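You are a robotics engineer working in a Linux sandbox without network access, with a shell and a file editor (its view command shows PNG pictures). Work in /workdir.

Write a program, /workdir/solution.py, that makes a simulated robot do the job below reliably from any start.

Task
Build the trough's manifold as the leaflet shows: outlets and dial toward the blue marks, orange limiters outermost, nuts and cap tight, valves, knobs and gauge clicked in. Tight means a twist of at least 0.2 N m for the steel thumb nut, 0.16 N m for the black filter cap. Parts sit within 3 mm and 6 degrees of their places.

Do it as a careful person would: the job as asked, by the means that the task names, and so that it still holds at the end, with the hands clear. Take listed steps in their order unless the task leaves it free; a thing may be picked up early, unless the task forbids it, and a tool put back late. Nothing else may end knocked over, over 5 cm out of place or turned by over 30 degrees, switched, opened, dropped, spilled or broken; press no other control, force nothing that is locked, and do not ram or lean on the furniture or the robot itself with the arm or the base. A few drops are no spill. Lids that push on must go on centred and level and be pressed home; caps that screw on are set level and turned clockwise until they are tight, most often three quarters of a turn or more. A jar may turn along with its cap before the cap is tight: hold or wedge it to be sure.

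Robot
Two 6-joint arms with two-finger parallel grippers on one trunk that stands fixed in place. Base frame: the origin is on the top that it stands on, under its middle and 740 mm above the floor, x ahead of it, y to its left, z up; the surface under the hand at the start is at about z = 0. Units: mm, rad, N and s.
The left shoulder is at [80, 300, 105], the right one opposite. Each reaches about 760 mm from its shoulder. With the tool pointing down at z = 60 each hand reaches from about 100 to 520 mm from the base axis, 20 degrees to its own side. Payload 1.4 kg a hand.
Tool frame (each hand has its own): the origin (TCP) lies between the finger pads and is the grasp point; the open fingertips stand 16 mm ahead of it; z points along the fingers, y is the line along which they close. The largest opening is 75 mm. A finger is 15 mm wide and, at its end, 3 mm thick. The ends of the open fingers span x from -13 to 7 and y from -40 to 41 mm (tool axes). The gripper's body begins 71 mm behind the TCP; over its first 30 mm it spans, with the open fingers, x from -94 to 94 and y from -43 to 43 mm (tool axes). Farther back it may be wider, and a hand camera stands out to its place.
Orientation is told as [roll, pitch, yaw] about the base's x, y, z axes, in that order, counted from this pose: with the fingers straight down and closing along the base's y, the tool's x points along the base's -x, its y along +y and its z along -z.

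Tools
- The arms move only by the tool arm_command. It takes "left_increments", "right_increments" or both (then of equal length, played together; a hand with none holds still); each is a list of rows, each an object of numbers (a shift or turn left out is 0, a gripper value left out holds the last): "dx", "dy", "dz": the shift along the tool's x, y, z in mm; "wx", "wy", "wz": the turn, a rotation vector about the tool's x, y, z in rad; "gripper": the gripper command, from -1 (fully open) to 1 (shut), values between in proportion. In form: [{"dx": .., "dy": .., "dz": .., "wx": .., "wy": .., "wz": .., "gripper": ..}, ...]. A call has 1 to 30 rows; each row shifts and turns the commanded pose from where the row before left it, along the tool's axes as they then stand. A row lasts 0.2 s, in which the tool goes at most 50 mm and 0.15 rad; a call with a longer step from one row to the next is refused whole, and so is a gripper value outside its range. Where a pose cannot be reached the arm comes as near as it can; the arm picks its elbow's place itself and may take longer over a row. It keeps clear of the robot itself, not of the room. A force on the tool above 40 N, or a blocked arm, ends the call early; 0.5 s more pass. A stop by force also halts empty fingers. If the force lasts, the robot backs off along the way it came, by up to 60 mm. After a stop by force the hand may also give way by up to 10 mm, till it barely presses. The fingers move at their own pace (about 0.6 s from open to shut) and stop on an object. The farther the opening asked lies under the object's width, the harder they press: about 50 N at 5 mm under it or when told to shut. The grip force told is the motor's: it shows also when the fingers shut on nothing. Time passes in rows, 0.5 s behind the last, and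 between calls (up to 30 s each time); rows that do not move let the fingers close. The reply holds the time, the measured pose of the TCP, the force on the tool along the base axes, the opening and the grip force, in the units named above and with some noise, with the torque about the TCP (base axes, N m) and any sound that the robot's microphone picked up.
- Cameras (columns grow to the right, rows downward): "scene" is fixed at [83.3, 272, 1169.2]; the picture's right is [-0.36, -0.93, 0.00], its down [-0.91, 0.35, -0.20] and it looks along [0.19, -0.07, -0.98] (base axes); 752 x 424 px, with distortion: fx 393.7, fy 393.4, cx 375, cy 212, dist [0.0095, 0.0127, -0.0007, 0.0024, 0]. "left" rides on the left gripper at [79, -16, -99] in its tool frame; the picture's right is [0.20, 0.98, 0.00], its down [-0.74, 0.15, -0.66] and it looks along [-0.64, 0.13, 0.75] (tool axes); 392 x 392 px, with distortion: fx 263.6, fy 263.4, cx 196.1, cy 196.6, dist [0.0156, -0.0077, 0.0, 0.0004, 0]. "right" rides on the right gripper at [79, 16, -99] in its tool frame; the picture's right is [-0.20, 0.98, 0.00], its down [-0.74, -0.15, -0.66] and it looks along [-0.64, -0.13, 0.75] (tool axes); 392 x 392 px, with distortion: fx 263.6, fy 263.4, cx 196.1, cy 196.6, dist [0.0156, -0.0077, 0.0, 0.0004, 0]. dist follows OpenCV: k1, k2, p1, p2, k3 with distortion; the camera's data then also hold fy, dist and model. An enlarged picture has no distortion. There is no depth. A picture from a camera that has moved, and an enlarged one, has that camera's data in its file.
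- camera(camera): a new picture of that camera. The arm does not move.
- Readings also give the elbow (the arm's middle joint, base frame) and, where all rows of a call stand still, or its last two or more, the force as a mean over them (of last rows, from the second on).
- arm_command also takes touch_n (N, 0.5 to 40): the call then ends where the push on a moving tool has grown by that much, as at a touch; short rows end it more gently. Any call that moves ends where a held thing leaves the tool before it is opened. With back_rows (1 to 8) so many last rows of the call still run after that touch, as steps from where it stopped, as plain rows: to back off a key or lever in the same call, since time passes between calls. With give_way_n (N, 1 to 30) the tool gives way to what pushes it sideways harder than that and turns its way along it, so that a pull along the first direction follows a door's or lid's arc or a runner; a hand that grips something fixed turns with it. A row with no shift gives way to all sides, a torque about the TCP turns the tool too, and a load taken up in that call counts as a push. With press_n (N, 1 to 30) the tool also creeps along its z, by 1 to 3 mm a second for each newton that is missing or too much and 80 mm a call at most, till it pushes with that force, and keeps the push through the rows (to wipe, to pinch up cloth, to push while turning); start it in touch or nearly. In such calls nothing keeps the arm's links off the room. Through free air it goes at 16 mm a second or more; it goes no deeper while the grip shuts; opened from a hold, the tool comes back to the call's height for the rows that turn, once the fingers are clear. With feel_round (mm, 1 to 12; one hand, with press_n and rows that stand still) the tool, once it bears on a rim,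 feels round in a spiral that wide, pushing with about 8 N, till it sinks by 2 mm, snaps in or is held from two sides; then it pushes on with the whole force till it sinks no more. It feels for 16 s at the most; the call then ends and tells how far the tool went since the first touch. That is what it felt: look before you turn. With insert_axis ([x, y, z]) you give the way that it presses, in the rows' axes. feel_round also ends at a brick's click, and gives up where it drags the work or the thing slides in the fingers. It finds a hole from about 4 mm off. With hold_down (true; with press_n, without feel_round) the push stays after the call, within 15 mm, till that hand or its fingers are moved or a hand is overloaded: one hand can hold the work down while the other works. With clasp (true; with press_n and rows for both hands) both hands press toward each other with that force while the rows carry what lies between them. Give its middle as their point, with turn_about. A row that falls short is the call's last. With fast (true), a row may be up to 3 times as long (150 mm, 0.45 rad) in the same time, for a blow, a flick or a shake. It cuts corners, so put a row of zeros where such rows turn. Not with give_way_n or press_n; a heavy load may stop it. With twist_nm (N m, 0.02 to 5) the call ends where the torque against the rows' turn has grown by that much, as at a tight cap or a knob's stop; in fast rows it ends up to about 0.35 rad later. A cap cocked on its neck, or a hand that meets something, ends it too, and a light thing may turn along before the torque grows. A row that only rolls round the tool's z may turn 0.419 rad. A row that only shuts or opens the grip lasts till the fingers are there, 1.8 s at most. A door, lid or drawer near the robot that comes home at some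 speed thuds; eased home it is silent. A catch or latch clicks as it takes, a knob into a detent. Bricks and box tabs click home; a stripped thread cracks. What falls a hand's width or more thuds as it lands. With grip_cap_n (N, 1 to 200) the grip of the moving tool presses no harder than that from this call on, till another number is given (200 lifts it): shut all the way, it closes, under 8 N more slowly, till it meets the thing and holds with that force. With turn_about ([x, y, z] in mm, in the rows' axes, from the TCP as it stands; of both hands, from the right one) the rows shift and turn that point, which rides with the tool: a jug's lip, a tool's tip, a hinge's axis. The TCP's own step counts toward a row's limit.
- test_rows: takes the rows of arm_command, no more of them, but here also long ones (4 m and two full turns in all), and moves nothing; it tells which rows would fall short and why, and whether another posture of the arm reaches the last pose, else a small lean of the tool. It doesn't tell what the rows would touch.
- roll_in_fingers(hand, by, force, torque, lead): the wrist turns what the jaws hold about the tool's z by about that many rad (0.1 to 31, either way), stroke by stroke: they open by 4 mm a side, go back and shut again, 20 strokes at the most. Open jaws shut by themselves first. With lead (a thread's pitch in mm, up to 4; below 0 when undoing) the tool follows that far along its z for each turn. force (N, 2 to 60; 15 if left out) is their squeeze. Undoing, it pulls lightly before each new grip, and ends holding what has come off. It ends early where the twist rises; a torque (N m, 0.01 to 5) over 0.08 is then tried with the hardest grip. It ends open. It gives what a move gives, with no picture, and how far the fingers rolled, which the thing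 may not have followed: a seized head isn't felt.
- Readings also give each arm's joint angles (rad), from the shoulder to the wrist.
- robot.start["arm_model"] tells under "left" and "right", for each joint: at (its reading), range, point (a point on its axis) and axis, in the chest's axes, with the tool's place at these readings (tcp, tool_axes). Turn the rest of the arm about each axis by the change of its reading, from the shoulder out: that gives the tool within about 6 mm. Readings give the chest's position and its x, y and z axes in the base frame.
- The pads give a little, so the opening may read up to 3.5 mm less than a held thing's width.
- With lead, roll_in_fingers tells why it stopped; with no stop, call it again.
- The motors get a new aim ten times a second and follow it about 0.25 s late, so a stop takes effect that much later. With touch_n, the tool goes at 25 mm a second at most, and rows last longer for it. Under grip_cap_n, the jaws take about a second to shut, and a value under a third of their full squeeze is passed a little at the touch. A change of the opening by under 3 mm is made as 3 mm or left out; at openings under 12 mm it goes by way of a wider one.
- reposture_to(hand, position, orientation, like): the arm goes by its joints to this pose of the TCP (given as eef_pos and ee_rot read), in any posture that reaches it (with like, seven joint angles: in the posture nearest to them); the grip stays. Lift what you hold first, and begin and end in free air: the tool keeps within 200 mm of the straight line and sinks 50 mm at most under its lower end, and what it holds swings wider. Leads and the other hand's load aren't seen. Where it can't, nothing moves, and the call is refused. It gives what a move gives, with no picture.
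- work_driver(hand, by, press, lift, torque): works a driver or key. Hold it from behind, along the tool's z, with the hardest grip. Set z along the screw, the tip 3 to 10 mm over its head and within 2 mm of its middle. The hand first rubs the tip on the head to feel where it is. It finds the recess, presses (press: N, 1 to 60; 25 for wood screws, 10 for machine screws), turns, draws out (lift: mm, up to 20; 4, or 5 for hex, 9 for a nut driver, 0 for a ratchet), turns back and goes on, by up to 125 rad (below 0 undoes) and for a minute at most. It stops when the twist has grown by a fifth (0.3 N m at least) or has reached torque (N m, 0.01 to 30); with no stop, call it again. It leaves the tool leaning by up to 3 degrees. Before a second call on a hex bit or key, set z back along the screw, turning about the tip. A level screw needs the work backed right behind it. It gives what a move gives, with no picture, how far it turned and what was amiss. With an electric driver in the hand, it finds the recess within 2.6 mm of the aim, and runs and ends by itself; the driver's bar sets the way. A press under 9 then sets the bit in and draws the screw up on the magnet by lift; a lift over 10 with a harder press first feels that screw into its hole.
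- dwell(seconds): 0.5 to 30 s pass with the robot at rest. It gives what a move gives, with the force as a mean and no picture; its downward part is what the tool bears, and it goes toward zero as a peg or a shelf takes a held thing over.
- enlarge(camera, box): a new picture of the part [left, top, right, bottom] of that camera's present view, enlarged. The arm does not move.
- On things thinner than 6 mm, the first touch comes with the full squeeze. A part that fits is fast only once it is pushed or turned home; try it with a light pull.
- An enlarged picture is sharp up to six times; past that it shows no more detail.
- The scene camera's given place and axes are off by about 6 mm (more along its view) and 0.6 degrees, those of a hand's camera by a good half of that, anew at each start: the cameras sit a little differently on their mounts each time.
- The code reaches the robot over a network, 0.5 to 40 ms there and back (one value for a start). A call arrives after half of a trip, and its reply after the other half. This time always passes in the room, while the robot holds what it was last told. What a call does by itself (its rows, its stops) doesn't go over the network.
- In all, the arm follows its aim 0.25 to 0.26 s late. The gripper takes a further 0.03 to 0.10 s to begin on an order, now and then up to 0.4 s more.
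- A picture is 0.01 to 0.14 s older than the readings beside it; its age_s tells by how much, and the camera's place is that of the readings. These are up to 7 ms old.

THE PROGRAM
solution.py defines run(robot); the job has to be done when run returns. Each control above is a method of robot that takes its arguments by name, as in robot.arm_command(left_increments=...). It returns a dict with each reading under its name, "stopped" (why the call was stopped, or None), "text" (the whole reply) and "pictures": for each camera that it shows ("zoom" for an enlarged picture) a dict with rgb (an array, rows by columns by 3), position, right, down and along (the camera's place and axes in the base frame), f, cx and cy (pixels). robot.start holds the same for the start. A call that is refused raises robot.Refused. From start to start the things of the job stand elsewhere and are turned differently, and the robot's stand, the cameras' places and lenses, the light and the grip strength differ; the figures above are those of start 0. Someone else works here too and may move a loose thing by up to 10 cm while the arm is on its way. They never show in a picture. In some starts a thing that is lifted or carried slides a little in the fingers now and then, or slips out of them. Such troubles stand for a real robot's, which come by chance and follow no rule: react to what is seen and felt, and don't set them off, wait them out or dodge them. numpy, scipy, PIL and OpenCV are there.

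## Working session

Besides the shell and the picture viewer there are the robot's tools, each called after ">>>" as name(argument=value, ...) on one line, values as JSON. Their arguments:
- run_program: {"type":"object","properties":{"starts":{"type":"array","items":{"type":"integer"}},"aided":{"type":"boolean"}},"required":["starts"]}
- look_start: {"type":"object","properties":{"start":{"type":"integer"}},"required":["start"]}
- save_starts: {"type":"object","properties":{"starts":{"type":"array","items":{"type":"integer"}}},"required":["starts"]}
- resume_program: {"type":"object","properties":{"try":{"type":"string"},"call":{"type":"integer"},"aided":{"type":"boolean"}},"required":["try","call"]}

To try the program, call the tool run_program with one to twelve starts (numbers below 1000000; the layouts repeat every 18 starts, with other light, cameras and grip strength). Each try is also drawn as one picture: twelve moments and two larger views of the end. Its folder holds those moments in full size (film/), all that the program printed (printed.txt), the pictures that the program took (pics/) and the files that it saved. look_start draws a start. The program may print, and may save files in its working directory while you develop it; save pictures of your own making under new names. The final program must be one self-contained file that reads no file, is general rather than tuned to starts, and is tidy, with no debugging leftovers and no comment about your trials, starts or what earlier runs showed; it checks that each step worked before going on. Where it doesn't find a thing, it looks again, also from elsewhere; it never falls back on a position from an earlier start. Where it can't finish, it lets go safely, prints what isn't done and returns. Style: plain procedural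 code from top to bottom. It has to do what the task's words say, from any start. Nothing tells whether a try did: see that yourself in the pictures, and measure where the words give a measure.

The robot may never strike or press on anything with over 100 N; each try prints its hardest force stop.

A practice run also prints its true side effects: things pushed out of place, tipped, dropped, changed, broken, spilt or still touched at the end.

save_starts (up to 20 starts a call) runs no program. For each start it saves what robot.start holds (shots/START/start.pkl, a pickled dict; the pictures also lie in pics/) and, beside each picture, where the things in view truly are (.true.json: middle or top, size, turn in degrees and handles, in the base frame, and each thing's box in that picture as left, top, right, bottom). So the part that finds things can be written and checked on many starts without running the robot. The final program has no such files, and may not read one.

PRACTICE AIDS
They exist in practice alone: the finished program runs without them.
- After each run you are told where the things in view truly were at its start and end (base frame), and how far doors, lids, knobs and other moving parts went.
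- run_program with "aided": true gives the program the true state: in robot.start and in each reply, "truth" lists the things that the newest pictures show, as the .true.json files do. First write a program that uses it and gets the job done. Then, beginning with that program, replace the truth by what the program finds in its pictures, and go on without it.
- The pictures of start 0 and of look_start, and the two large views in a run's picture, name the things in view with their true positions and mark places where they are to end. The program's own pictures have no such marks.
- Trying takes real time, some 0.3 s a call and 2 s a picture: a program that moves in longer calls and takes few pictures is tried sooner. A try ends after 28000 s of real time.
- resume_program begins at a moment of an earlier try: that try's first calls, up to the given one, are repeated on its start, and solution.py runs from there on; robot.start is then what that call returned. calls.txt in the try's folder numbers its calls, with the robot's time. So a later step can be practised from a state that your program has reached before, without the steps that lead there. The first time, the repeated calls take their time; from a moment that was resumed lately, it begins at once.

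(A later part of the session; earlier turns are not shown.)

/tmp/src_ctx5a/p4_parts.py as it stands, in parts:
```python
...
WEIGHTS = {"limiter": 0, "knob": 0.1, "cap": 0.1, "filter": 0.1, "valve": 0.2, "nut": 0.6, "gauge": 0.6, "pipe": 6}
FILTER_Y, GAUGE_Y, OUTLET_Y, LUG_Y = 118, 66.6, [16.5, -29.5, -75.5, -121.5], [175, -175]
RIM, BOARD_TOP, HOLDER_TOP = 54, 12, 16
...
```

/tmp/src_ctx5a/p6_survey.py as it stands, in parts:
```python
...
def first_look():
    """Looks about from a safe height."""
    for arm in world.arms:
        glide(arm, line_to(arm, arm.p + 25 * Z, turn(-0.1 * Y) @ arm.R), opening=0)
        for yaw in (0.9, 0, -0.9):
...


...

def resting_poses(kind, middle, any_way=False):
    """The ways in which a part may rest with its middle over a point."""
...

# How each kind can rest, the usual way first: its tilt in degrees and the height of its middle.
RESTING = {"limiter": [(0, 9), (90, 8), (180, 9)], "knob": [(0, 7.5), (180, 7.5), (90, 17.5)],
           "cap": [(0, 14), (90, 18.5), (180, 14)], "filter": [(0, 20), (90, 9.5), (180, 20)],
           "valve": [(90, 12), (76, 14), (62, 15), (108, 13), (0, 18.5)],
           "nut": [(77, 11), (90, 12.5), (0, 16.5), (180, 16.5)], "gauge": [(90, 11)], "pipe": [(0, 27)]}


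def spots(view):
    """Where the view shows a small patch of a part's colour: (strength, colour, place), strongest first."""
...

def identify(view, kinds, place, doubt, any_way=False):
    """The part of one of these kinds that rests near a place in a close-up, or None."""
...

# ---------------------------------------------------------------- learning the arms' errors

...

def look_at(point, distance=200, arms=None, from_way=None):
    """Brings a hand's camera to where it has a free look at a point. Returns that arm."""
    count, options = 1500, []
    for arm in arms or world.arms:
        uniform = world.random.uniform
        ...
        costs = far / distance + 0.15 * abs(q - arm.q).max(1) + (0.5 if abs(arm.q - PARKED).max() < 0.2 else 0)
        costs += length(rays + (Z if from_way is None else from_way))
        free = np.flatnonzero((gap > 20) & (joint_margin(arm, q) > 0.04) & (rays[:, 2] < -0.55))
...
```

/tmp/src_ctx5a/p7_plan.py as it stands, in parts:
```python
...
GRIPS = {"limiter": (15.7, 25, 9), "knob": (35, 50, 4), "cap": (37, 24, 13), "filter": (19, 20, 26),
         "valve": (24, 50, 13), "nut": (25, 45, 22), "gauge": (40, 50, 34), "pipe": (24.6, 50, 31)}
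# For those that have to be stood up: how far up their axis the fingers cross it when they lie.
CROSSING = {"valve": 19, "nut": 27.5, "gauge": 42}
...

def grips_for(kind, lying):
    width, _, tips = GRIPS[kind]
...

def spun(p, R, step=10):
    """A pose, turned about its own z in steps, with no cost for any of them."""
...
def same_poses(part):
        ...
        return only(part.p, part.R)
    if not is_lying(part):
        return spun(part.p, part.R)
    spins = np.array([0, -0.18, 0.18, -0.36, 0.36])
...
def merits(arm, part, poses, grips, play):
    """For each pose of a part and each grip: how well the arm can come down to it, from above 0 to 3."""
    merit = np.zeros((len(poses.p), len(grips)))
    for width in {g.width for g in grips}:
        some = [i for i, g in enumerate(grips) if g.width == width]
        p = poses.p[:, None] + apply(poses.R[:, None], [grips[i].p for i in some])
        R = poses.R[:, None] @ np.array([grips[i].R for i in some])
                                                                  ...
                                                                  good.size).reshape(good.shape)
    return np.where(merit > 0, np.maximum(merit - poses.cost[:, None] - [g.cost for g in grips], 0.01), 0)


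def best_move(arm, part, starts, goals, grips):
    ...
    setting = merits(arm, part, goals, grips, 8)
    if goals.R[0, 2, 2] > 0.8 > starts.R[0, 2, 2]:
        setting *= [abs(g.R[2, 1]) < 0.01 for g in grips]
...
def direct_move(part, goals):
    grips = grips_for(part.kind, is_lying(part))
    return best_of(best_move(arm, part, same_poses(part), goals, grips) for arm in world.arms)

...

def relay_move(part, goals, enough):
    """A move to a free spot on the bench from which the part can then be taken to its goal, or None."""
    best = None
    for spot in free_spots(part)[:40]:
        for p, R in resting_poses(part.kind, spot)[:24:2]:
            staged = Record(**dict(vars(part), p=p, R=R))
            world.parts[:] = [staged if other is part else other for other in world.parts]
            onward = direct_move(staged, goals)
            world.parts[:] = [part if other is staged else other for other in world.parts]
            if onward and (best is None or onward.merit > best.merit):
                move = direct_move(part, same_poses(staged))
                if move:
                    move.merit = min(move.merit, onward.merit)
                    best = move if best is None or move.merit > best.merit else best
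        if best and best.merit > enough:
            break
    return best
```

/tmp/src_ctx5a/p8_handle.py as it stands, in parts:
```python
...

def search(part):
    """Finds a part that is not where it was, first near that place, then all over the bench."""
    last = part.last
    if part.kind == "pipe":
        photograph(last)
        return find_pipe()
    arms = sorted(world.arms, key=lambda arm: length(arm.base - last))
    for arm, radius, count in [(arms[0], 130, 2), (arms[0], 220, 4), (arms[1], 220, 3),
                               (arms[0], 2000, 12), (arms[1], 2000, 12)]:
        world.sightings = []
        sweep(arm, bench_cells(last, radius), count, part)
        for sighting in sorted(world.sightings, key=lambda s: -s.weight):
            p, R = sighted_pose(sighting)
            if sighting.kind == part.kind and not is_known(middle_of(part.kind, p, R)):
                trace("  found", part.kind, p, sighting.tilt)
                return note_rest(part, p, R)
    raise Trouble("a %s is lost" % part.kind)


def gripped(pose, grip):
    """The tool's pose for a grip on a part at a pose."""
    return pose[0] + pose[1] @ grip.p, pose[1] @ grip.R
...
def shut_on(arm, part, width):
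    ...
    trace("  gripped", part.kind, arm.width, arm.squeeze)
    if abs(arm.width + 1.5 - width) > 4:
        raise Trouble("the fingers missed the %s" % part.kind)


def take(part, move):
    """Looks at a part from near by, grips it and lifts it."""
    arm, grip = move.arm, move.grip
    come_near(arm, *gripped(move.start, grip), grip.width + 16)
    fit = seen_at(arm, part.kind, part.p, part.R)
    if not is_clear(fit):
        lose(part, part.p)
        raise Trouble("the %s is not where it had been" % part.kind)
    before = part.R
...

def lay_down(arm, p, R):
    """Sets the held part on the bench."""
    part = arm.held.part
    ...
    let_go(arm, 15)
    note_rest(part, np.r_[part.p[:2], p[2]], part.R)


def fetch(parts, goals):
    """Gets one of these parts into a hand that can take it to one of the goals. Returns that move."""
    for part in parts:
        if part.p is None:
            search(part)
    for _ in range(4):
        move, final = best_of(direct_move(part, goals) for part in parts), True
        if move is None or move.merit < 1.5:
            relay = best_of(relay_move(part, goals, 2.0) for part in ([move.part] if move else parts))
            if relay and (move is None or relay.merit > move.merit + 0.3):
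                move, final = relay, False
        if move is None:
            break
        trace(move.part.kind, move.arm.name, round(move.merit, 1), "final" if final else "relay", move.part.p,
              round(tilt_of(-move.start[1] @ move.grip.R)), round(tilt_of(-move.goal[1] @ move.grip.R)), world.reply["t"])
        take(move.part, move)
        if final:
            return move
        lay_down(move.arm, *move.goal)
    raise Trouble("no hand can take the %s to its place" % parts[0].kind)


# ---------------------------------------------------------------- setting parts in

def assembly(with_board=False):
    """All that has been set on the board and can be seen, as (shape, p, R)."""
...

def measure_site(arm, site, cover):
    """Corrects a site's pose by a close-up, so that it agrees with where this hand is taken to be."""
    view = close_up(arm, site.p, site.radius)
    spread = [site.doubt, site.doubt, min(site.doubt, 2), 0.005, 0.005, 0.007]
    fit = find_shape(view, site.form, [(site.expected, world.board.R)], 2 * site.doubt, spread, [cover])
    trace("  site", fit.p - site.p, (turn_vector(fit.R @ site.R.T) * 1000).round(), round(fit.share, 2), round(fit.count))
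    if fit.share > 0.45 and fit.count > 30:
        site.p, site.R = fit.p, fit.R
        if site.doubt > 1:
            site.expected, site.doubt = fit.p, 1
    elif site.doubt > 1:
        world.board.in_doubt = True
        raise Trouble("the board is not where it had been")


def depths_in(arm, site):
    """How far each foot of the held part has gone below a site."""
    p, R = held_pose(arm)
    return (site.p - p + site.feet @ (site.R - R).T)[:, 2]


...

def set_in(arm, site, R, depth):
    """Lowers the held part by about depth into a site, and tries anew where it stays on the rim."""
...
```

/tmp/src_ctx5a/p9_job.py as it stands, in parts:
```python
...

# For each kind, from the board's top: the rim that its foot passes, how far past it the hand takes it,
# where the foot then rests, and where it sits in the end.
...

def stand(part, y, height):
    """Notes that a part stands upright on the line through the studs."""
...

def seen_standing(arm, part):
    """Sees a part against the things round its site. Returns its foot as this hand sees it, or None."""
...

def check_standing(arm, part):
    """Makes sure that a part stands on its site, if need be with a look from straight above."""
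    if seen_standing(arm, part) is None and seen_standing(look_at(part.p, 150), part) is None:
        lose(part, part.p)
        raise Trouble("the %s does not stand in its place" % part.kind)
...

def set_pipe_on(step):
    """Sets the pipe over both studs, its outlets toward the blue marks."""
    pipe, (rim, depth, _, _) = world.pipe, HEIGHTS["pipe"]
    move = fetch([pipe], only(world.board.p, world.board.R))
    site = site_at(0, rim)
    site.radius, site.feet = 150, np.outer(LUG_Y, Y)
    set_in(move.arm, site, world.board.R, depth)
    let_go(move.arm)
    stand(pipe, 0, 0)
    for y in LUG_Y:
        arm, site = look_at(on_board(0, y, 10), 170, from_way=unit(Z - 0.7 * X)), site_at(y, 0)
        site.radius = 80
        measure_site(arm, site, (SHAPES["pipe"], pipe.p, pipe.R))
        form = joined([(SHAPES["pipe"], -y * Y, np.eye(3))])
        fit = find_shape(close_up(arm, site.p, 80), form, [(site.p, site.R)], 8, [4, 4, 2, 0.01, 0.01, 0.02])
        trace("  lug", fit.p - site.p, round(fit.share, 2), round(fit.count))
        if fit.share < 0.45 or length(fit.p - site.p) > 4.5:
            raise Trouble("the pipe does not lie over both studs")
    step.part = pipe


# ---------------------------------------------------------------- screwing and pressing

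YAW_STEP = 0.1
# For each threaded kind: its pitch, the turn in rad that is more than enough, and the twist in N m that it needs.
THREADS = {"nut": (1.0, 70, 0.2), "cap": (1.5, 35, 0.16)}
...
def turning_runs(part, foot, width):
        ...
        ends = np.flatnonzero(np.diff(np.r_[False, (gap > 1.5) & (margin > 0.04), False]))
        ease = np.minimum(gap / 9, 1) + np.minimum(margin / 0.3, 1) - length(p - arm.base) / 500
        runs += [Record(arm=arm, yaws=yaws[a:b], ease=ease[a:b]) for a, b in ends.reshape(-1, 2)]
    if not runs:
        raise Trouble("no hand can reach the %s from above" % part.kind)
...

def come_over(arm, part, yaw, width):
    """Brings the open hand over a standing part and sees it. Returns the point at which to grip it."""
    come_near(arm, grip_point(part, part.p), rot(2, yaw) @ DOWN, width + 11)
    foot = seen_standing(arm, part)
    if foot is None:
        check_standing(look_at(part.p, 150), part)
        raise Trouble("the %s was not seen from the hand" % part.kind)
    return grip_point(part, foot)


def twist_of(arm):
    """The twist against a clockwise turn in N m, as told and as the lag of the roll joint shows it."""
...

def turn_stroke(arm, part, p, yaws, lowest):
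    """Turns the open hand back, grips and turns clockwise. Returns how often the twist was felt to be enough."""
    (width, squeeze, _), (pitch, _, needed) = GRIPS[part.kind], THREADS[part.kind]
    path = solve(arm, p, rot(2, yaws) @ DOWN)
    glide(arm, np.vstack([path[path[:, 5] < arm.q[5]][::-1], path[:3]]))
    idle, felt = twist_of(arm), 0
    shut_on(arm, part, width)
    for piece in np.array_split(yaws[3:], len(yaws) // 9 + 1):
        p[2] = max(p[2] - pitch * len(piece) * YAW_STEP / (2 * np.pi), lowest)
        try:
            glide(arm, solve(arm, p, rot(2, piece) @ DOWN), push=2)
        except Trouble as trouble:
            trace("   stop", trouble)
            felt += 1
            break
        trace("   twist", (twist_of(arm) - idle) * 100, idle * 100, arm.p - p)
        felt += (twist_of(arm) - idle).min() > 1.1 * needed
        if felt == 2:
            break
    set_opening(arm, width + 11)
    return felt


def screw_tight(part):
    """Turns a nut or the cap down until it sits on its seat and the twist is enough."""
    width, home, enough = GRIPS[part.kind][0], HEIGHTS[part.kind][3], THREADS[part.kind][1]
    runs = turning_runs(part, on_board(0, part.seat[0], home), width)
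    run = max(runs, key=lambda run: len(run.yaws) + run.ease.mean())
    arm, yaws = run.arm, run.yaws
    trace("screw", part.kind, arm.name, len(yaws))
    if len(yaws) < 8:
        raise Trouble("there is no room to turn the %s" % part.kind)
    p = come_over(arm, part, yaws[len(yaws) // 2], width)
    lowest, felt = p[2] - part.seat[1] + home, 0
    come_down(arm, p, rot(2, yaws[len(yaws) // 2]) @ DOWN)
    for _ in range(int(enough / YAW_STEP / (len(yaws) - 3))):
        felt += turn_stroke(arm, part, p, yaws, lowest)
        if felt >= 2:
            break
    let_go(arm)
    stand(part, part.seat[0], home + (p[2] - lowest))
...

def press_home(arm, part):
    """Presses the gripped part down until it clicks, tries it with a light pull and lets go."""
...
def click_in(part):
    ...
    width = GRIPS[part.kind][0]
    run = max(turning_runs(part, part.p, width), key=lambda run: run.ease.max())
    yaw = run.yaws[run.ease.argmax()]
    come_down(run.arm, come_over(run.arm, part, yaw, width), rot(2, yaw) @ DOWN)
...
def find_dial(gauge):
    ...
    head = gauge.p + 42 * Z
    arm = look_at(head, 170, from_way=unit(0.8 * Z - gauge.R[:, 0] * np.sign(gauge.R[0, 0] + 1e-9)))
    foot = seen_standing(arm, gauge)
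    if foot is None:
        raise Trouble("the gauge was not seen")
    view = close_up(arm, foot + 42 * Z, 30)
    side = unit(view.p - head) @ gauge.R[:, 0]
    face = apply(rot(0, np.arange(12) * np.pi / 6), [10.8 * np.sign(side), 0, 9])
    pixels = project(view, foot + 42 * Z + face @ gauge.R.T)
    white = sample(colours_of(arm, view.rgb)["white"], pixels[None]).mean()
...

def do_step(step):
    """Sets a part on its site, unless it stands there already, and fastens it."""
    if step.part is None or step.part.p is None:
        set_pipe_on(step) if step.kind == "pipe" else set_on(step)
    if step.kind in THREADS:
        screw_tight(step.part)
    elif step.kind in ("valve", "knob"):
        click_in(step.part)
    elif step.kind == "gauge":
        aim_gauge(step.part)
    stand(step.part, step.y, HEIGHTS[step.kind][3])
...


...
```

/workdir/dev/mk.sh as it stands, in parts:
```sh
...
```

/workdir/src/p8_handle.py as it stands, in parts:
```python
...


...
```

```bash
cd /workdir && python - <<'EOF'
def sub(f,a,b,n=1):
    s=open(f).read(); assert s.count(a)>=1,(f,a); assert n==0 or s.count(a)==n,(f,a,s.count(a)); open(f,'w').write(s.replace(a,b))
def between(f,a,b,new):
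    s=open(f).read(); i=s.index(a); j=s.index(b,i) if b else len(s); open(f,'w').write(s[:i]+new+s[j:])
# ---- p4
f='src/p4_parts.py'
sub(f,'''FILTER_Y, GAUGE_Y''','''# How each kind can rest, the usual way first: its tilt in degrees and the height of its middle.
RESTING = {"limiter": [(0, 9), (90, 8), (180, 9)], "knob": [(0, 7.5), (90, 17.5), (180, 7.5)],
           "cap": [(0, 14), (90, 18.5), (180, 14)], "filter": [(0, 20), (90, 9.5), (180, 20)],
           "valve": [(90, 12), (76, 14), (62, 15), (108, 13), (0, 18.5)],
           "nut": [(77, 11), (90, 12.5), (0, 16.5), (180, 16.5)], "gauge": [(90, 11)], "pipe": [(0, 27)]}
FILTER_Y, GAUGE_Y''')
# ---- p6
f='src/p6_survey.py'
between(f,'def resting_poses(','def spots(','''def resting_poses(kind, middle, tilt, height):
    """The poses in which a part may rest at a tilt with its middle at a height over a point."""
    yaws = np.arange(0, 360, 15 if 0 < tilt < 180 or kind == "pipe" else 360)
    turns = rot(2, np.radians(yaws)) @ rot(1, np.radians(tilt))
    return [(np.r_[middle[:2], height] - R[:, 2] * SIZES[kind][0] / 2, R) for R in turns]


''')
between(f,'def identify(','# ---------------------------------------------------------------- learning','''def identify(view, kinds, place, doubt, any_way):
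    """The best fit of a part of these kinds that rests near a place: in a usual way or, having fallen, in any."""
    fits, ground = [], ground_under(place) if any_way else 0
    spread = [15, 15, 2 + doubt, 0.03 + doubt / 200, 0.03 + doubt / 200, 0.3]
    for kind in kinds:
        ways = [find_shape(view, SHAPES[kind], resting_poses(kind, place, tilt, ground + height), 12 + doubt, spread)
                for tilt, height in RESTING[kind][:None if any_way else 3 if kind == "valve" else 1]]
        fits.append(max(ways, key=lambda fit: fit.count * (2 - 1 / (fit.share + 1e-6)) + 6 * (fit is ways[0])))
        fits[-1].kind = kind
    return max(fits, key=lambda fit: fit.share * (0.5 + fit.colour) * min(fit.count, 200) ** 0.3)


''')
# ---- p7
f='src/p7_plan.py'
sub(f,'"nut": (25, 45, 22)','"nut": (25, 45, 19.5)')
between(f,'# For those that have to be stood up','HOVER =','''# How far up its axis the fingers cross a part that lies, and how far past the axis their tips go.
CROSSING = {"limiter": (12, 4), "knob": (10, 4), "cap": (18, 5.5), "filter": (28, 5.5),
            "valve": (19, 5.5), "nut": (27.5, 5.5), "gauge": (42, 5.5)}
''')
between(f,'def grips_for(','def spun(','''def grips_for(part):
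    """The grips that suit the way in which a part rests."""
    kind, (width, _, tips), tall = part.kind, GRIPS[part.kind], SIZES[part.kind][0]
    if kind == "pipe":
        return [grip(np.array([0, OUTLET_Y[0], tips + abs(lean) / 7]), lean, 0, width,
                     0.9 * np.sin(yaw) ** 2 + abs(lean) / 60, rot(2, yaw))
                for yaw in np.radians(np.arange(0, 360, 15)) for lean in (0, -12, -24)]
    if is_upright(part.R):
        return [grip((tips + 5 + 5.5 * np.sin(np.radians(abs(lean)))) * Z, lean, 5, width, abs(lean) / 25)
                for lean in (0, -10, -20, -30, -38, -45)]
    crossing, depth = CROSSING[kind]
    if is_upright(-part.R):
        width = 15 if kind == "nut" else width
        return flipped([grip((tall - crossing) * Z, lean, depth, width, 0) for lean in range(115, 156, 5)])
    grips = [grip(crossing * Z, lean, depth, width, 0) for lean in range(35, 130, 5)]
    if kind == "gauge":
        grips += [grip(crossing * Z, lean, depth, width, 0.1, rot(0, spin))
                  for lean in range(45, 136, 15) for spin in (-0.9, -0.45, 0.45, 0.9)]
    else:
        grips += [grip(tall / 2 * Z, lean, 4.5, tall, 0.6, rot(0, np.pi / 2)) for lean in range(45, 136, 15)]
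    return flipped(grips)


def is_upright(R):
    return R[2, 2] > 0.8


def has_fallen_over(part):
    """Whether a part has to be set on the bench another way up before it can be used."""
    return is_upright(-part.R) or RESTING[part.kind][0][0] == 0 and not is_upright(part.R)


''')
sub(f,'''    if not is_lying(part):
        return spun(part.p, part.R)''','''    if abs(part.R[2, 2]) > 0.8:
        return spun(part.p, part.R)''')
sub(f,'''    return np.where(merit > 0, np.maximum(merit - poses.cost[:, None] - [g.cost for g in grips], 0.01), 0)
''','''    costs = poses.cost[:, None] + [g.cost for g in grips]
    costs = costs + world.unrest * (world.random.random(merit.shape) + world.random.random() - 0.5)
    return np.where(merit > 0, np.maximum(merit - costs, 0.01), 0)
''')
sub(f,'''    """For each pose of a part and each grip: how well the arm can come down to it, from above 0 to 3."""
''','''    """For each pose of a part and each grip: how well the arm can come down to it, from above 0 to 3.

    After setbacks chance has a say in it, so that other grips get their turn.
    """
''')
sub(f,'''    if goals.R[0, 2, 2] > 0.8 > starts.R[0, 2, 2]:''','''    if is_upright(goals.R[0]) and not is_upright(starts.R[0]):''')
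sub(f,'''    grips = grips_for(part.kind, is_lying(part))
    return best_of(best_move(arm, part, same_poses(part), goals, grips) for arm in world.arms)''','''    return best_of(best_move(arm, part, same_poses(part), goals, grips_for(part)) for arm in world.arms)''')
between(f,'def relay_move(',None,'''def relay_move(part, goals, enough):
    """A move to a free spot on the bench from which the part can then be taken on, or None."""
    best, ways = None, RESTING[part.kind]
    tilt, height = ways[1] if is_upright(-part.R) and ways[0][0] == 0 else ways[0]
    for spot in free_spots(part)[:40]:
        for p, R in resting_poses(part.kind, spot, tilt, height)[::2]:
            staged = Record(**dict(vars(part), p=p, R=R))
            world.parts[:] = [staged if other is part else other for other in world.parts]
            onward = Record(merit=3) if has_fallen_over(staged) else direct_move(staged, goals)
            world.parts[:] = [part if other is staged else other for other in world.parts]
            if onward and (best is None or onward.merit > best.merit):
                move = direct_move(part, same_poses(staged))
                if move:
                    move.merit = min(move.merit, onward.merit)
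                    best = best_of([best, move])
        if best and best.merit > enough:
            break
    return best
''')
# ---- p8
f='src/p8_handle.py'
between(f,'def search(','def gripped(','''def search(part):
    """Looks for a part that is not where it was, first near that place, then all over. Tells whether it is found."""
    if part.kind == "pipe":
        photograph(part.last)
        find_pipe()
        return True
    near, far = sorted(world.arms, key=lambda arm: length(arm.base - part.last))
    for arm, radius, count in [(near, 40, 2), (far, 40, 1), (near, 200, 4), (far, 200, 3),
                               (near, 2000, 12), (far, 2000, 12)]:
        world.sightings = []
        sweep(arm, bench_cells(part.last, radius), count, part)
        for sighting in sorted(world.sightings, key=lambda s: -s.weight):
            p, R = sighted_pose(sighting)
            if sighting.kind == part.kind and not is_known(middle_of(part.kind, p, R)):
                trace("  found", part.kind, p, sighting.tilt, [(s.tilt, round(s.weight)) for s in world.sightings])
                note_rest(part, p, R)
                return True
    return False


''')
sub(f,'''def lay_down(arm, p, R):
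    """Sets the held part on the bench."""''','''def lay_down(arm, p, R):
    """Sets the held part on the bench, where it may roll and so has to be looked for anew."""''')
sub(f,'''    note_rest(part, np.r_[part.p[:2], p[2]], part.R)
''','''    lose(part, part.p)
''')
between(f,'def fetch(','# ---------------------------------------------------------------- setting parts in','''def fetch(parts, goals):
    """Gets one of these parts into a hand that can take it to one of the goals. Returns that move."""
    for _ in range(5):
        found = [part for part in parts if part.p is not None or search(part)]
        move = best_of(direct_move(part, goals) for part in found if not has_fallen_over(part))
        relay = None
        if move is None or move.merit < 1.5:
            relay = best_of(relay_move(part, goals, 2.0) for part in ([move.part] if move else found))
        if relay and (move is None or relay.merit > move.merit + 0.3):
            take(relay)
            lay_down(relay.arm, *relay.goal)
        elif move:
            take(move)
            return move
        else:
            break
    raise Trouble("no %s can be taken to its place" % parts[0].kind)


''')
sub(f,'''def take(part, move):
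    """Looks at a part from near by, grips it and lifts it."""
    arm, grip = move.arm, move.grip
''','''def take(move):
    """Looks at a part from near by, grips it and lifts it."""
    arm, part, grip = move.arm, move.part, move.grip
    trace(part.kind, arm.name, round(move.merit, 1), part.p, round(tilt_of(part.R)), round(tilt_of(move.goal[1])), round(tilt_of(-move.start[1] @ move.grip.R)), round(tilt_of(-move.goal[1] @ move.grip.R)), world.reply["t"])
''')
sub(f,'''    if abs(arm.width + 1.5 - width) > 4:
        raise Trouble("the fingers missed the %s" % part.kind)''','''    if arm.width < 0.5 * width:
        lose(part, part.p)
    if abs(arm.width + 1.5 - width) > 4:
        raise Trouble("the fingers missed the %s" % part.kind)''')
between(f,'def measure_site(','def depths_in(','''def measure_site(arm, site, cover):
    """Corrects a site's pose by a close-up, to agree with where this hand is taken to be. Tells whether it is known."""
    view = close_up(arm, site.p, site.radius)
    spread = [site.doubt, site.doubt, min(site.doubt, 2), 0.005, 0.005, 0.007]
    fit = find_shape(view, site.form, [(site.expected, world.board.R)], 2 * site.doubt, spread, [cover])
    trace("  site", fit.p - site.p, (turn_vector(fit.R @ site.R.T) * 1000).round(), round(fit.share, 2), round(fit.count))
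    if fit.share > 0.45 and fit.count > 26:
        site.p, site.R = fit.p, fit.R
        if site.doubt > 1:
            site.expected, site.doubt = fit.p, 1
    return site.doubt == 1


def find_site(arm, site, cover):
    if not measure_site(arm, site, cover):
        world.board.in_doubt = True
        raise Trouble("the board is not where it had been")


''')
between(f,'def set_in(',None,'''def stir(arm):
    """Slides the held part round on a rim under a light push, so that it drops in."""
    angles = np.arange(1, 25) * np.pi / 4
    way = apply(rot(2, angles), X) * 5 * np.sin(angles / 6)[:, None]
    glide(arm, solve(arm, arm.p + way, arm.R), push=2.5)


def lower_in(arm, site, depth):
    """Lowers the held part by depth into a site, as far as it goes lightly. Returns the depth reached."""
    entry = min(depth, 6)
    sink(arm, arm.p[2] + depths_in(arm, site).mean() - entry, tries=2)
    trace("  entry", depths_in(arm, site))
    if depths_in(arm, site).min() > 3 and depth > entry + 1:
        glide(arm, line_to(arm, arm.p + (depths_in(arm, site).mean() - depth) * Z, step=4), push=1, stride=5)
        trace("  depth", depths_in(arm, site))
    return depths_in(arm, site).min()


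def set_in(arm, site, R):
    """Lowers the held part into a site, and tries anew where it stays on the rim."""
    kind = arm.held.part.kind
    depth, needed = DEPTHS[kind]
    come_near(arm, *hand_pose(arm, site.p, R))
    for offset in (0, 0, 2 * X, -2 * X, 2 * Y, -2 * Y):
        for within in (4, 1):
            measure_held(arm)
            find_site(arm, site, (SHAPES[kind], *held_pose(arm)))
            poise(arm, *hand_pose(arm, site.p + offset, site.R @ world.board.R.T @ R), 7, within)
        if lower_in(arm, site, depth) > needed:
            return
        trace("  stir")
        rock(arm) if kind == "pipe" else stir(arm)
        if lower_in(arm, site, depth) > needed:
            return
        rise(arm, 14 + depths_in(arm, site).max())
        needed -= 0.3
    raise Trouble("the %s does not go in" % kind)
''')
sub(f,'''def assembly(with_board=False):''','''# For each kind: how far past the rim of its site the hand takes it, and the depth that shows it to be in.
DEPTHS = {"pipe": (24, 18), "nut": (10, 7.5), "filter": (18, 12), "cap": (4.5, 3.8),
          "limiter": (6, 4.3), "valve": (6, 4.3), "knob": (8, 5.5), "gauge": (6, 4.3)}


def assembly(with_board=False):''')
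# ---- p9
f='src/p9_job.py'
between(f,'# For each kind, from the board','def stand(','''# For each kind, from the board's top: the rim that its foot passes, where the foot then rests, and where it ends.
HEIGHTS = {"pipe": (24, 0, 0), "nut": (24, 11.5, 4.3), "filter": (53, 26, 26), "cap": (53, 48.7, 44),
           "limiter": (54, 26, 26), "valve": (54, 46, 45), "knob": (82, 73, 72), "gauge": (54, 46, 45)}


''')
between(f,'def seen_standing(','def set_pipe_on(','''def seen_standing(arm, part, site):
    """Tells whether a part shows on its measured site, and notes its height and its turn there."""
    (y, height), (_, loose, home) = part.seat, HEIGHTS[part.kind]
    fit = seen_at(arm, part.kind, site.p, part.R, 5, [(site.form, site.p, site.R)], 3)
    ray = unit(fit.p - camera_pose(arm, arm.read)[0])
    off = fit.p - site.p
    off -= ray * (off[:2] @ ray[:2]) / (ray[:2] @ ray[:2] + 0.05)
    trace("  stands", off, round(height + off[2], 1), round(tilt_of(fit.R), 1), round(np.degrees(heading(fit.R[:, 0] @ site.R)), 1))
    if fit.share < 0.5 or fit.colour < 0.15 or length(off[:2]) > 2.5 or not home - 4 < height + off[2] < loose + 4:
        return False
    part.R = world.board.R @ site.R.T @ fit.R
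    stand(part, y, height + off[2])
    site.p = site.p + off[2] * Z
    return True


def check_standing(part, arm=None, highest=np.inf):
    """Makes sure that a part stands on its site, by a look from where the hand is and by others if need be."""
    for from_way in [None] * (arm is not None) + [Z, unit(Z - 0.6 * X)]:
        arm = arm if from_way is None else look_at(part.p, 150, from_way)
        site = site_at(*part.seat)
        if measure_site(arm, site, (SHAPES[part.kind], part.p, part.R)) and seen_standing(arm, part, site):
            if part.seat[1] < highest:
                return
    if part.seat[1] < highest:
        world.board.in_doubt = site.doubt > 1
        lose(part, part.p)
    raise Trouble("the %s does not sit in its place" % part.kind)


def set_on(step):
    """Brings a part to its site and lets go of it there."""
    rim, loose, _ = HEIGHTS[step.kind]
    goals = spun(on_board(0, step.y, rim - DEPTHS[step.kind][0]), world.board.R)
    move = fetch(loose_parts(step.kind, step.colour), goals)
    set_in(move.arm, site_at(step.y, rim), move.goal[1])
    let_go(move.arm)
    step.part, step.arm = move.part, move.arm
    stand(step.part, step.y, loose)


''')
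between(f,'def set_pipe_on(','# ---------------------------------------------------------------- screwing','''def set_pipe_on(step):
    """Sets the pipe over both studs, its outlets toward the blue marks."""
    pipe = world.pipe
    move = fetch([pipe], only(world.board.p, world.board.R))
    site = site_at(0, HEIGHTS["pipe"][0])
    site.radius, site.feet = 150, np.outer(LUG_Y, Y)
    set_in(move.arm, site, world.board.R)
    let_go(move.arm)
    stand(pipe, 0, 0)
    for y in LUG_Y:
        arm, site = look_at(on_board(0, y, 10), 170, unit(Z - 0.7 * X)), site_at(y, 0)
        site.radius = 80
        find_site(arm, site, (SHAPES["pipe"], pipe.p, pipe.R))
        form = joined([(SHAPES["pipe"], -y * Y, np.eye(3))])
        fit = find_shape(close_up(arm, site.p, 80), form, [(site.p, site.R)], 8, [4, 4, 2, 0.01, 0.01, 0.02])
        trace("  lug", fit.p - site.p, round(fit.share, 2), round(fit.count))
        if fit.share < 0.45 or length(fit.p - site.p) > 5.5:
            raise Trouble("the pipe does not lie over both studs")
    step.part = pipe


''')
sub(f,'YAW_STEP = 0.1\n','YAW_STEP = 0.13\n')
between(f,'def come_over(','def twist_of(','''def come_over(arm, part, yaw, width):
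    """Brings the open hand over a standing part and sees its site. Returns the point at which to grip it."""
    come_near(arm, grip_point(part, part.p), rot(2, yaw) @ DOWN, width + 11)
    site = site_at(*part.seat)
    find_site(arm, site, (SHAPES[part.kind], part.p, part.R))
    if not seen_standing(arm, part, site) and world.unrest == 0:
        raise Trouble("the %s does not show on its site" % part.kind)
    return grip_point(part, site.p)


''')
between(f,'def turn_stroke(','def press_home(','''def turn_stroke(arm, part, p, yaws, lowest):
    """Turns the open hand back, grips and turns clockwise. Returns how often the twist was felt to be enough.

    The grip point p follows the part: down its thread, and sideways to where it has drawn the hand.
    """
    (width, _, _), (pitch, _, needed) = GRIPS[part.kind], THREADS[part.kind]
    path = solve(arm, p, rot(2, yaws) @ DOWN)
    glide(arm, np.vstack([path[path[:, 5] < arm.q[5]][::-1], path[:2]]))
    if length(arm.p - p) > 2.5:
        settle(arm, path[1])
        glide(arm, path[2:3])
    idle, felt, places = twist_of(arm), 0, [p.copy()]
    trace("   idle", arm.p - p)
    shut_on(arm, part, width)
    for piece in np.array_split(yaws[3:], len(yaws) // 8 + 1):
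        p[2] = max(p[2] - pitch * len(piece) * YAW_STEP / (2 * np.pi), lowest)
        glide(arm, solve(arm, p, rot(2, piece) @ DOWN), push=2)
        trace("   twist", (twist_of(arm) - idle) * 100, idle * 100, arm.p - p)
        places.append(arm.p)
        felt += (twist_of(arm) - idle).min() > 1.1 * needed
        if felt == 2:
            break
    set_opening(arm, width + 11)
    p[:2] += 0.5 * (np.mean(places, 0) - p)[:2]
    return felt


def screw_tight(part):
    """Turns a nut or the cap down until it sits on its seat and the twist is enough."""
    width, home, enough = GRIPS[part.kind][0], HEIGHTS[part.kind][2], THREADS[part.kind][1]
    runs = turning_runs(part, on_board(0, part.seat[0], home), width)
    run = max(runs, key=lambda run: len(run.yaws) + run.ease.mean() + 9 * world.unrest * world.random.random())
    arm, yaws = run.arm, run.yaws
    trace("screw", part.kind, arm.name, len(yaws))
    if len(yaws) < 7:
        raise Trouble("there is no room to turn the %s" % part.kind)
    p = come_over(arm, part, yaws[len(yaws) // 2], width)
    lowest, felt = p[2] - part.seat[1] + home, 0
    come_down(arm, p, rot(2, yaws[len(yaws) // 2]) @ DOWN)
    for _ in range(int(enough / YAW_STEP / (len(yaws) - 3))):
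        felt += turn_stroke(arm, part, p, yaws, lowest)
        if felt >= 2:
            break
    let_go(arm)
    stand(part, part.seat[0], home + p[2] - lowest)
    if felt < 2:
        raise Trouble("the %s is not tight" % part.kind)
    check_standing(part, arm, home + 2.7)


''')
sub(f,'''    check_standing(arm, part)


def click_in''','''    check_standing(part, arm)


def click_in''')
sub(f,'''    run = max(turning_runs(part, part.p, width), key=lambda run: run.ease.max())
''','''    run = max(turning_runs(part, part.p, width), key=lambda run: run.ease.max())
''')
sub(f,'''    ease = np.minimum(gap / 9, 1) + np.minimum(margin / 0.3, 1) - length(p - arm.base) / 500
''','''    ease = np.minimum(gap / 9, 1) + np.minimum(margin / 0.3, 1) - length(p - arm.base) / 500
        ease += world.unrest * world.random.random(len(yaws))
''')
sub(f,'''    arm = look_at(head, 170, from_way=unit(0.8 * Z - gauge.R[:, 0] * np.sign(gauge.R[0, 0] + 1e-9)))
    foot = seen_standing(arm, gauge)
    if foot is None:
        raise Trouble("the gauge was not seen")
    view = close_up(arm, foot + 42 * Z, 30)
''','''    arm = look_at(head, 170, unit(0.8 * Z - gauge.R[:, 0] * np.sign(gauge.R[0, 0] + 1e-9)))
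    site = site_at(*gauge.seat)
    find_site(arm, site, (SHAPES["gauge"], gauge.p, gauge.R))
    if not seen_standing(arm, gauge, site):
        check_standing(gauge)
        raise Trouble("the gauge was not seen")
    view = close_up(arm, site.p + 42 * Z, 30)
''')
sub(f,'project(view, foot + 42 * Z + face','project(view, site.p + 42 * Z + face')
between(f,'def do_step(','def find_board_again(','''def do_step(step):
    """Sets a part on its site, unless it stands there already, and fastens it."""
    if step.part is not None and step.part.p is None and not search(step.part):
        stand(step.part, step.y, HEIGHTS[step.kind][1])
    if step.part is None or step.part.seat is None:
        step.part = None
        set_pipe_on(step) if step.kind == "pipe" else set_on(step)
    if step.kind in THREADS:
        screw_tight(step.part)
    elif step.kind in ("valve", "knob"):
        click_in(step.part)
    elif step.kind == "gauge":
        aim_gauge(step.part)
    elif step.kind != "pipe":
        check_standing(step.part, None if world.unrest else step.arm)
    stand(step.part, step.y, HEIGHTS[step.kind][2])
    step.part.placed = True


''')
sub(f,'''    for arm in world.arms:
        if arm.held and is_empty(arm):''','''    rest(1.5)
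    for arm in world.arms:
        if arm.held and is_empty(arm):''')
sub(f,'''    for attempt in range(8):
        try:
''','''    for attempt in range(10):
        world.unrest = min(0.25 * attempt, 1)
        try:
''')
f='src/p6_survey.py'
sub(f,'def look_at(point, distance=200, arms=None, from_way=None):','def look_at(point, distance, from_way):')
sub(f,'for arm in arms or world.arms:','for arm in world.arms:')
sub(f,'length(rays + (Z if from_way is None else from_way))','length(rays + from_way)')
EOF
python dev/lint.py 2>&1 | grep -v "unused local" | head; grep -n "is_lying\|resting_poses" src/*.py
```

```text
unused globals ['jacobian', 'run', 'swing']
src/p6_survey.py:123:def resting_poses(kind, middle, tilt, height):
src/p6_survey.py:159:        ways = [find_shape(view, SHAPES[kind], resting_poses(kind, place, tilt, ground + height), 12 + doubt, spread)
src/p7_plan.py:147:        for p, R in resting_poses(part.kind, spot, tilt, height)[::2]:
```

```bash
cd /workdir && cat > dev/ed.py <<'EOF'
def sub(f,a,b,n=1):
    f='/workdir/src/'+[x for x in __import__('os').listdir('/workdir/src') if x.startswith(f)][0]
    s=open(f).read(); assert s.count(a)>=1,(f,a); assert n==0 or s.count(a)==n,(f,a,s.count(a)); open(f,'w').write(s.replace(a,b))
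def between(f,a,b,new):
    f='/workdir/src/'+[x for x in __import__('os').listdir('/workdir/src') if x.startswith(f)][0]
    s=open(f).read(); i=s.index(a); j=s.index(b,i) if b else len(s); open(f,'w').write(s[:i]+new+s[j:])
EOF
python - <<'EOF'
import sys; sys.path.insert(0,'/workdir/dev')
from ed import *
sub('p8','''    if arm.width < 0.5 * width:
        lose(part, part.p)
''','')
sub('p8','''    shut_on(arm, part, grip.width)
    arm.held = Record(part=part, p=(start[0] - arm.p) @ arm.R, R=arm.R.T @ start[1], width=arm.width, origin=start)
    part.p = None
''','''    lose(part, part.p)
    shut_on(arm, part, grip.width)
    arm.held = Record(part=part, p=(start[0] - arm.p) @ arm.R, R=arm.R.T @ start[1], width=arm.width, origin=start)
''')
sub('p8','    part.p, part.R, part.seat = p, R, None\n','    part.p, part.R, part.seat, part.trusted = p, R, None, False\n')
sub('p9','''    if not seen_standing(arm, part, site) and world.unrest == 0:
        raise Trouble("the %s does not show on its site" % part.kind)
''','''    if not seen_standing(arm, part, site) and not part.trusted:
        part.trusted = True
        check_standing(part)
        return come_over(arm, part, yaw, width)
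''')
sub('p9','''    """Brings the open hand over a standing part and sees its site. Returns the point at which to grip it."""
''','''    """Brings the open hand over a standing part and sees its site. Returns the point at which to grip it.

    A part that does not show from there is looked for once; if it is nowhere else, the grip will tell.
    """
''')
sub('p9','''        glide(arm, solve(arm, p, rot(2, piece) @ DOWN), push=2)
        trace(''','''        try:
            glide(arm, solve(arm, p, rot(2, piece) @ DOWN), push=2)
        except Trouble:
            felt += (twist_of(arm) - idle)[0] > 1.1 * needed
            break
        trace(''')
EOF
cat > dev/s0.py <<'EOF'
LIMIT = 0
EOF
dev/mk.sh dev/s0.py; python dev/lint.py | grep -v "unused local"
```

```text
unused globals ['run']
```

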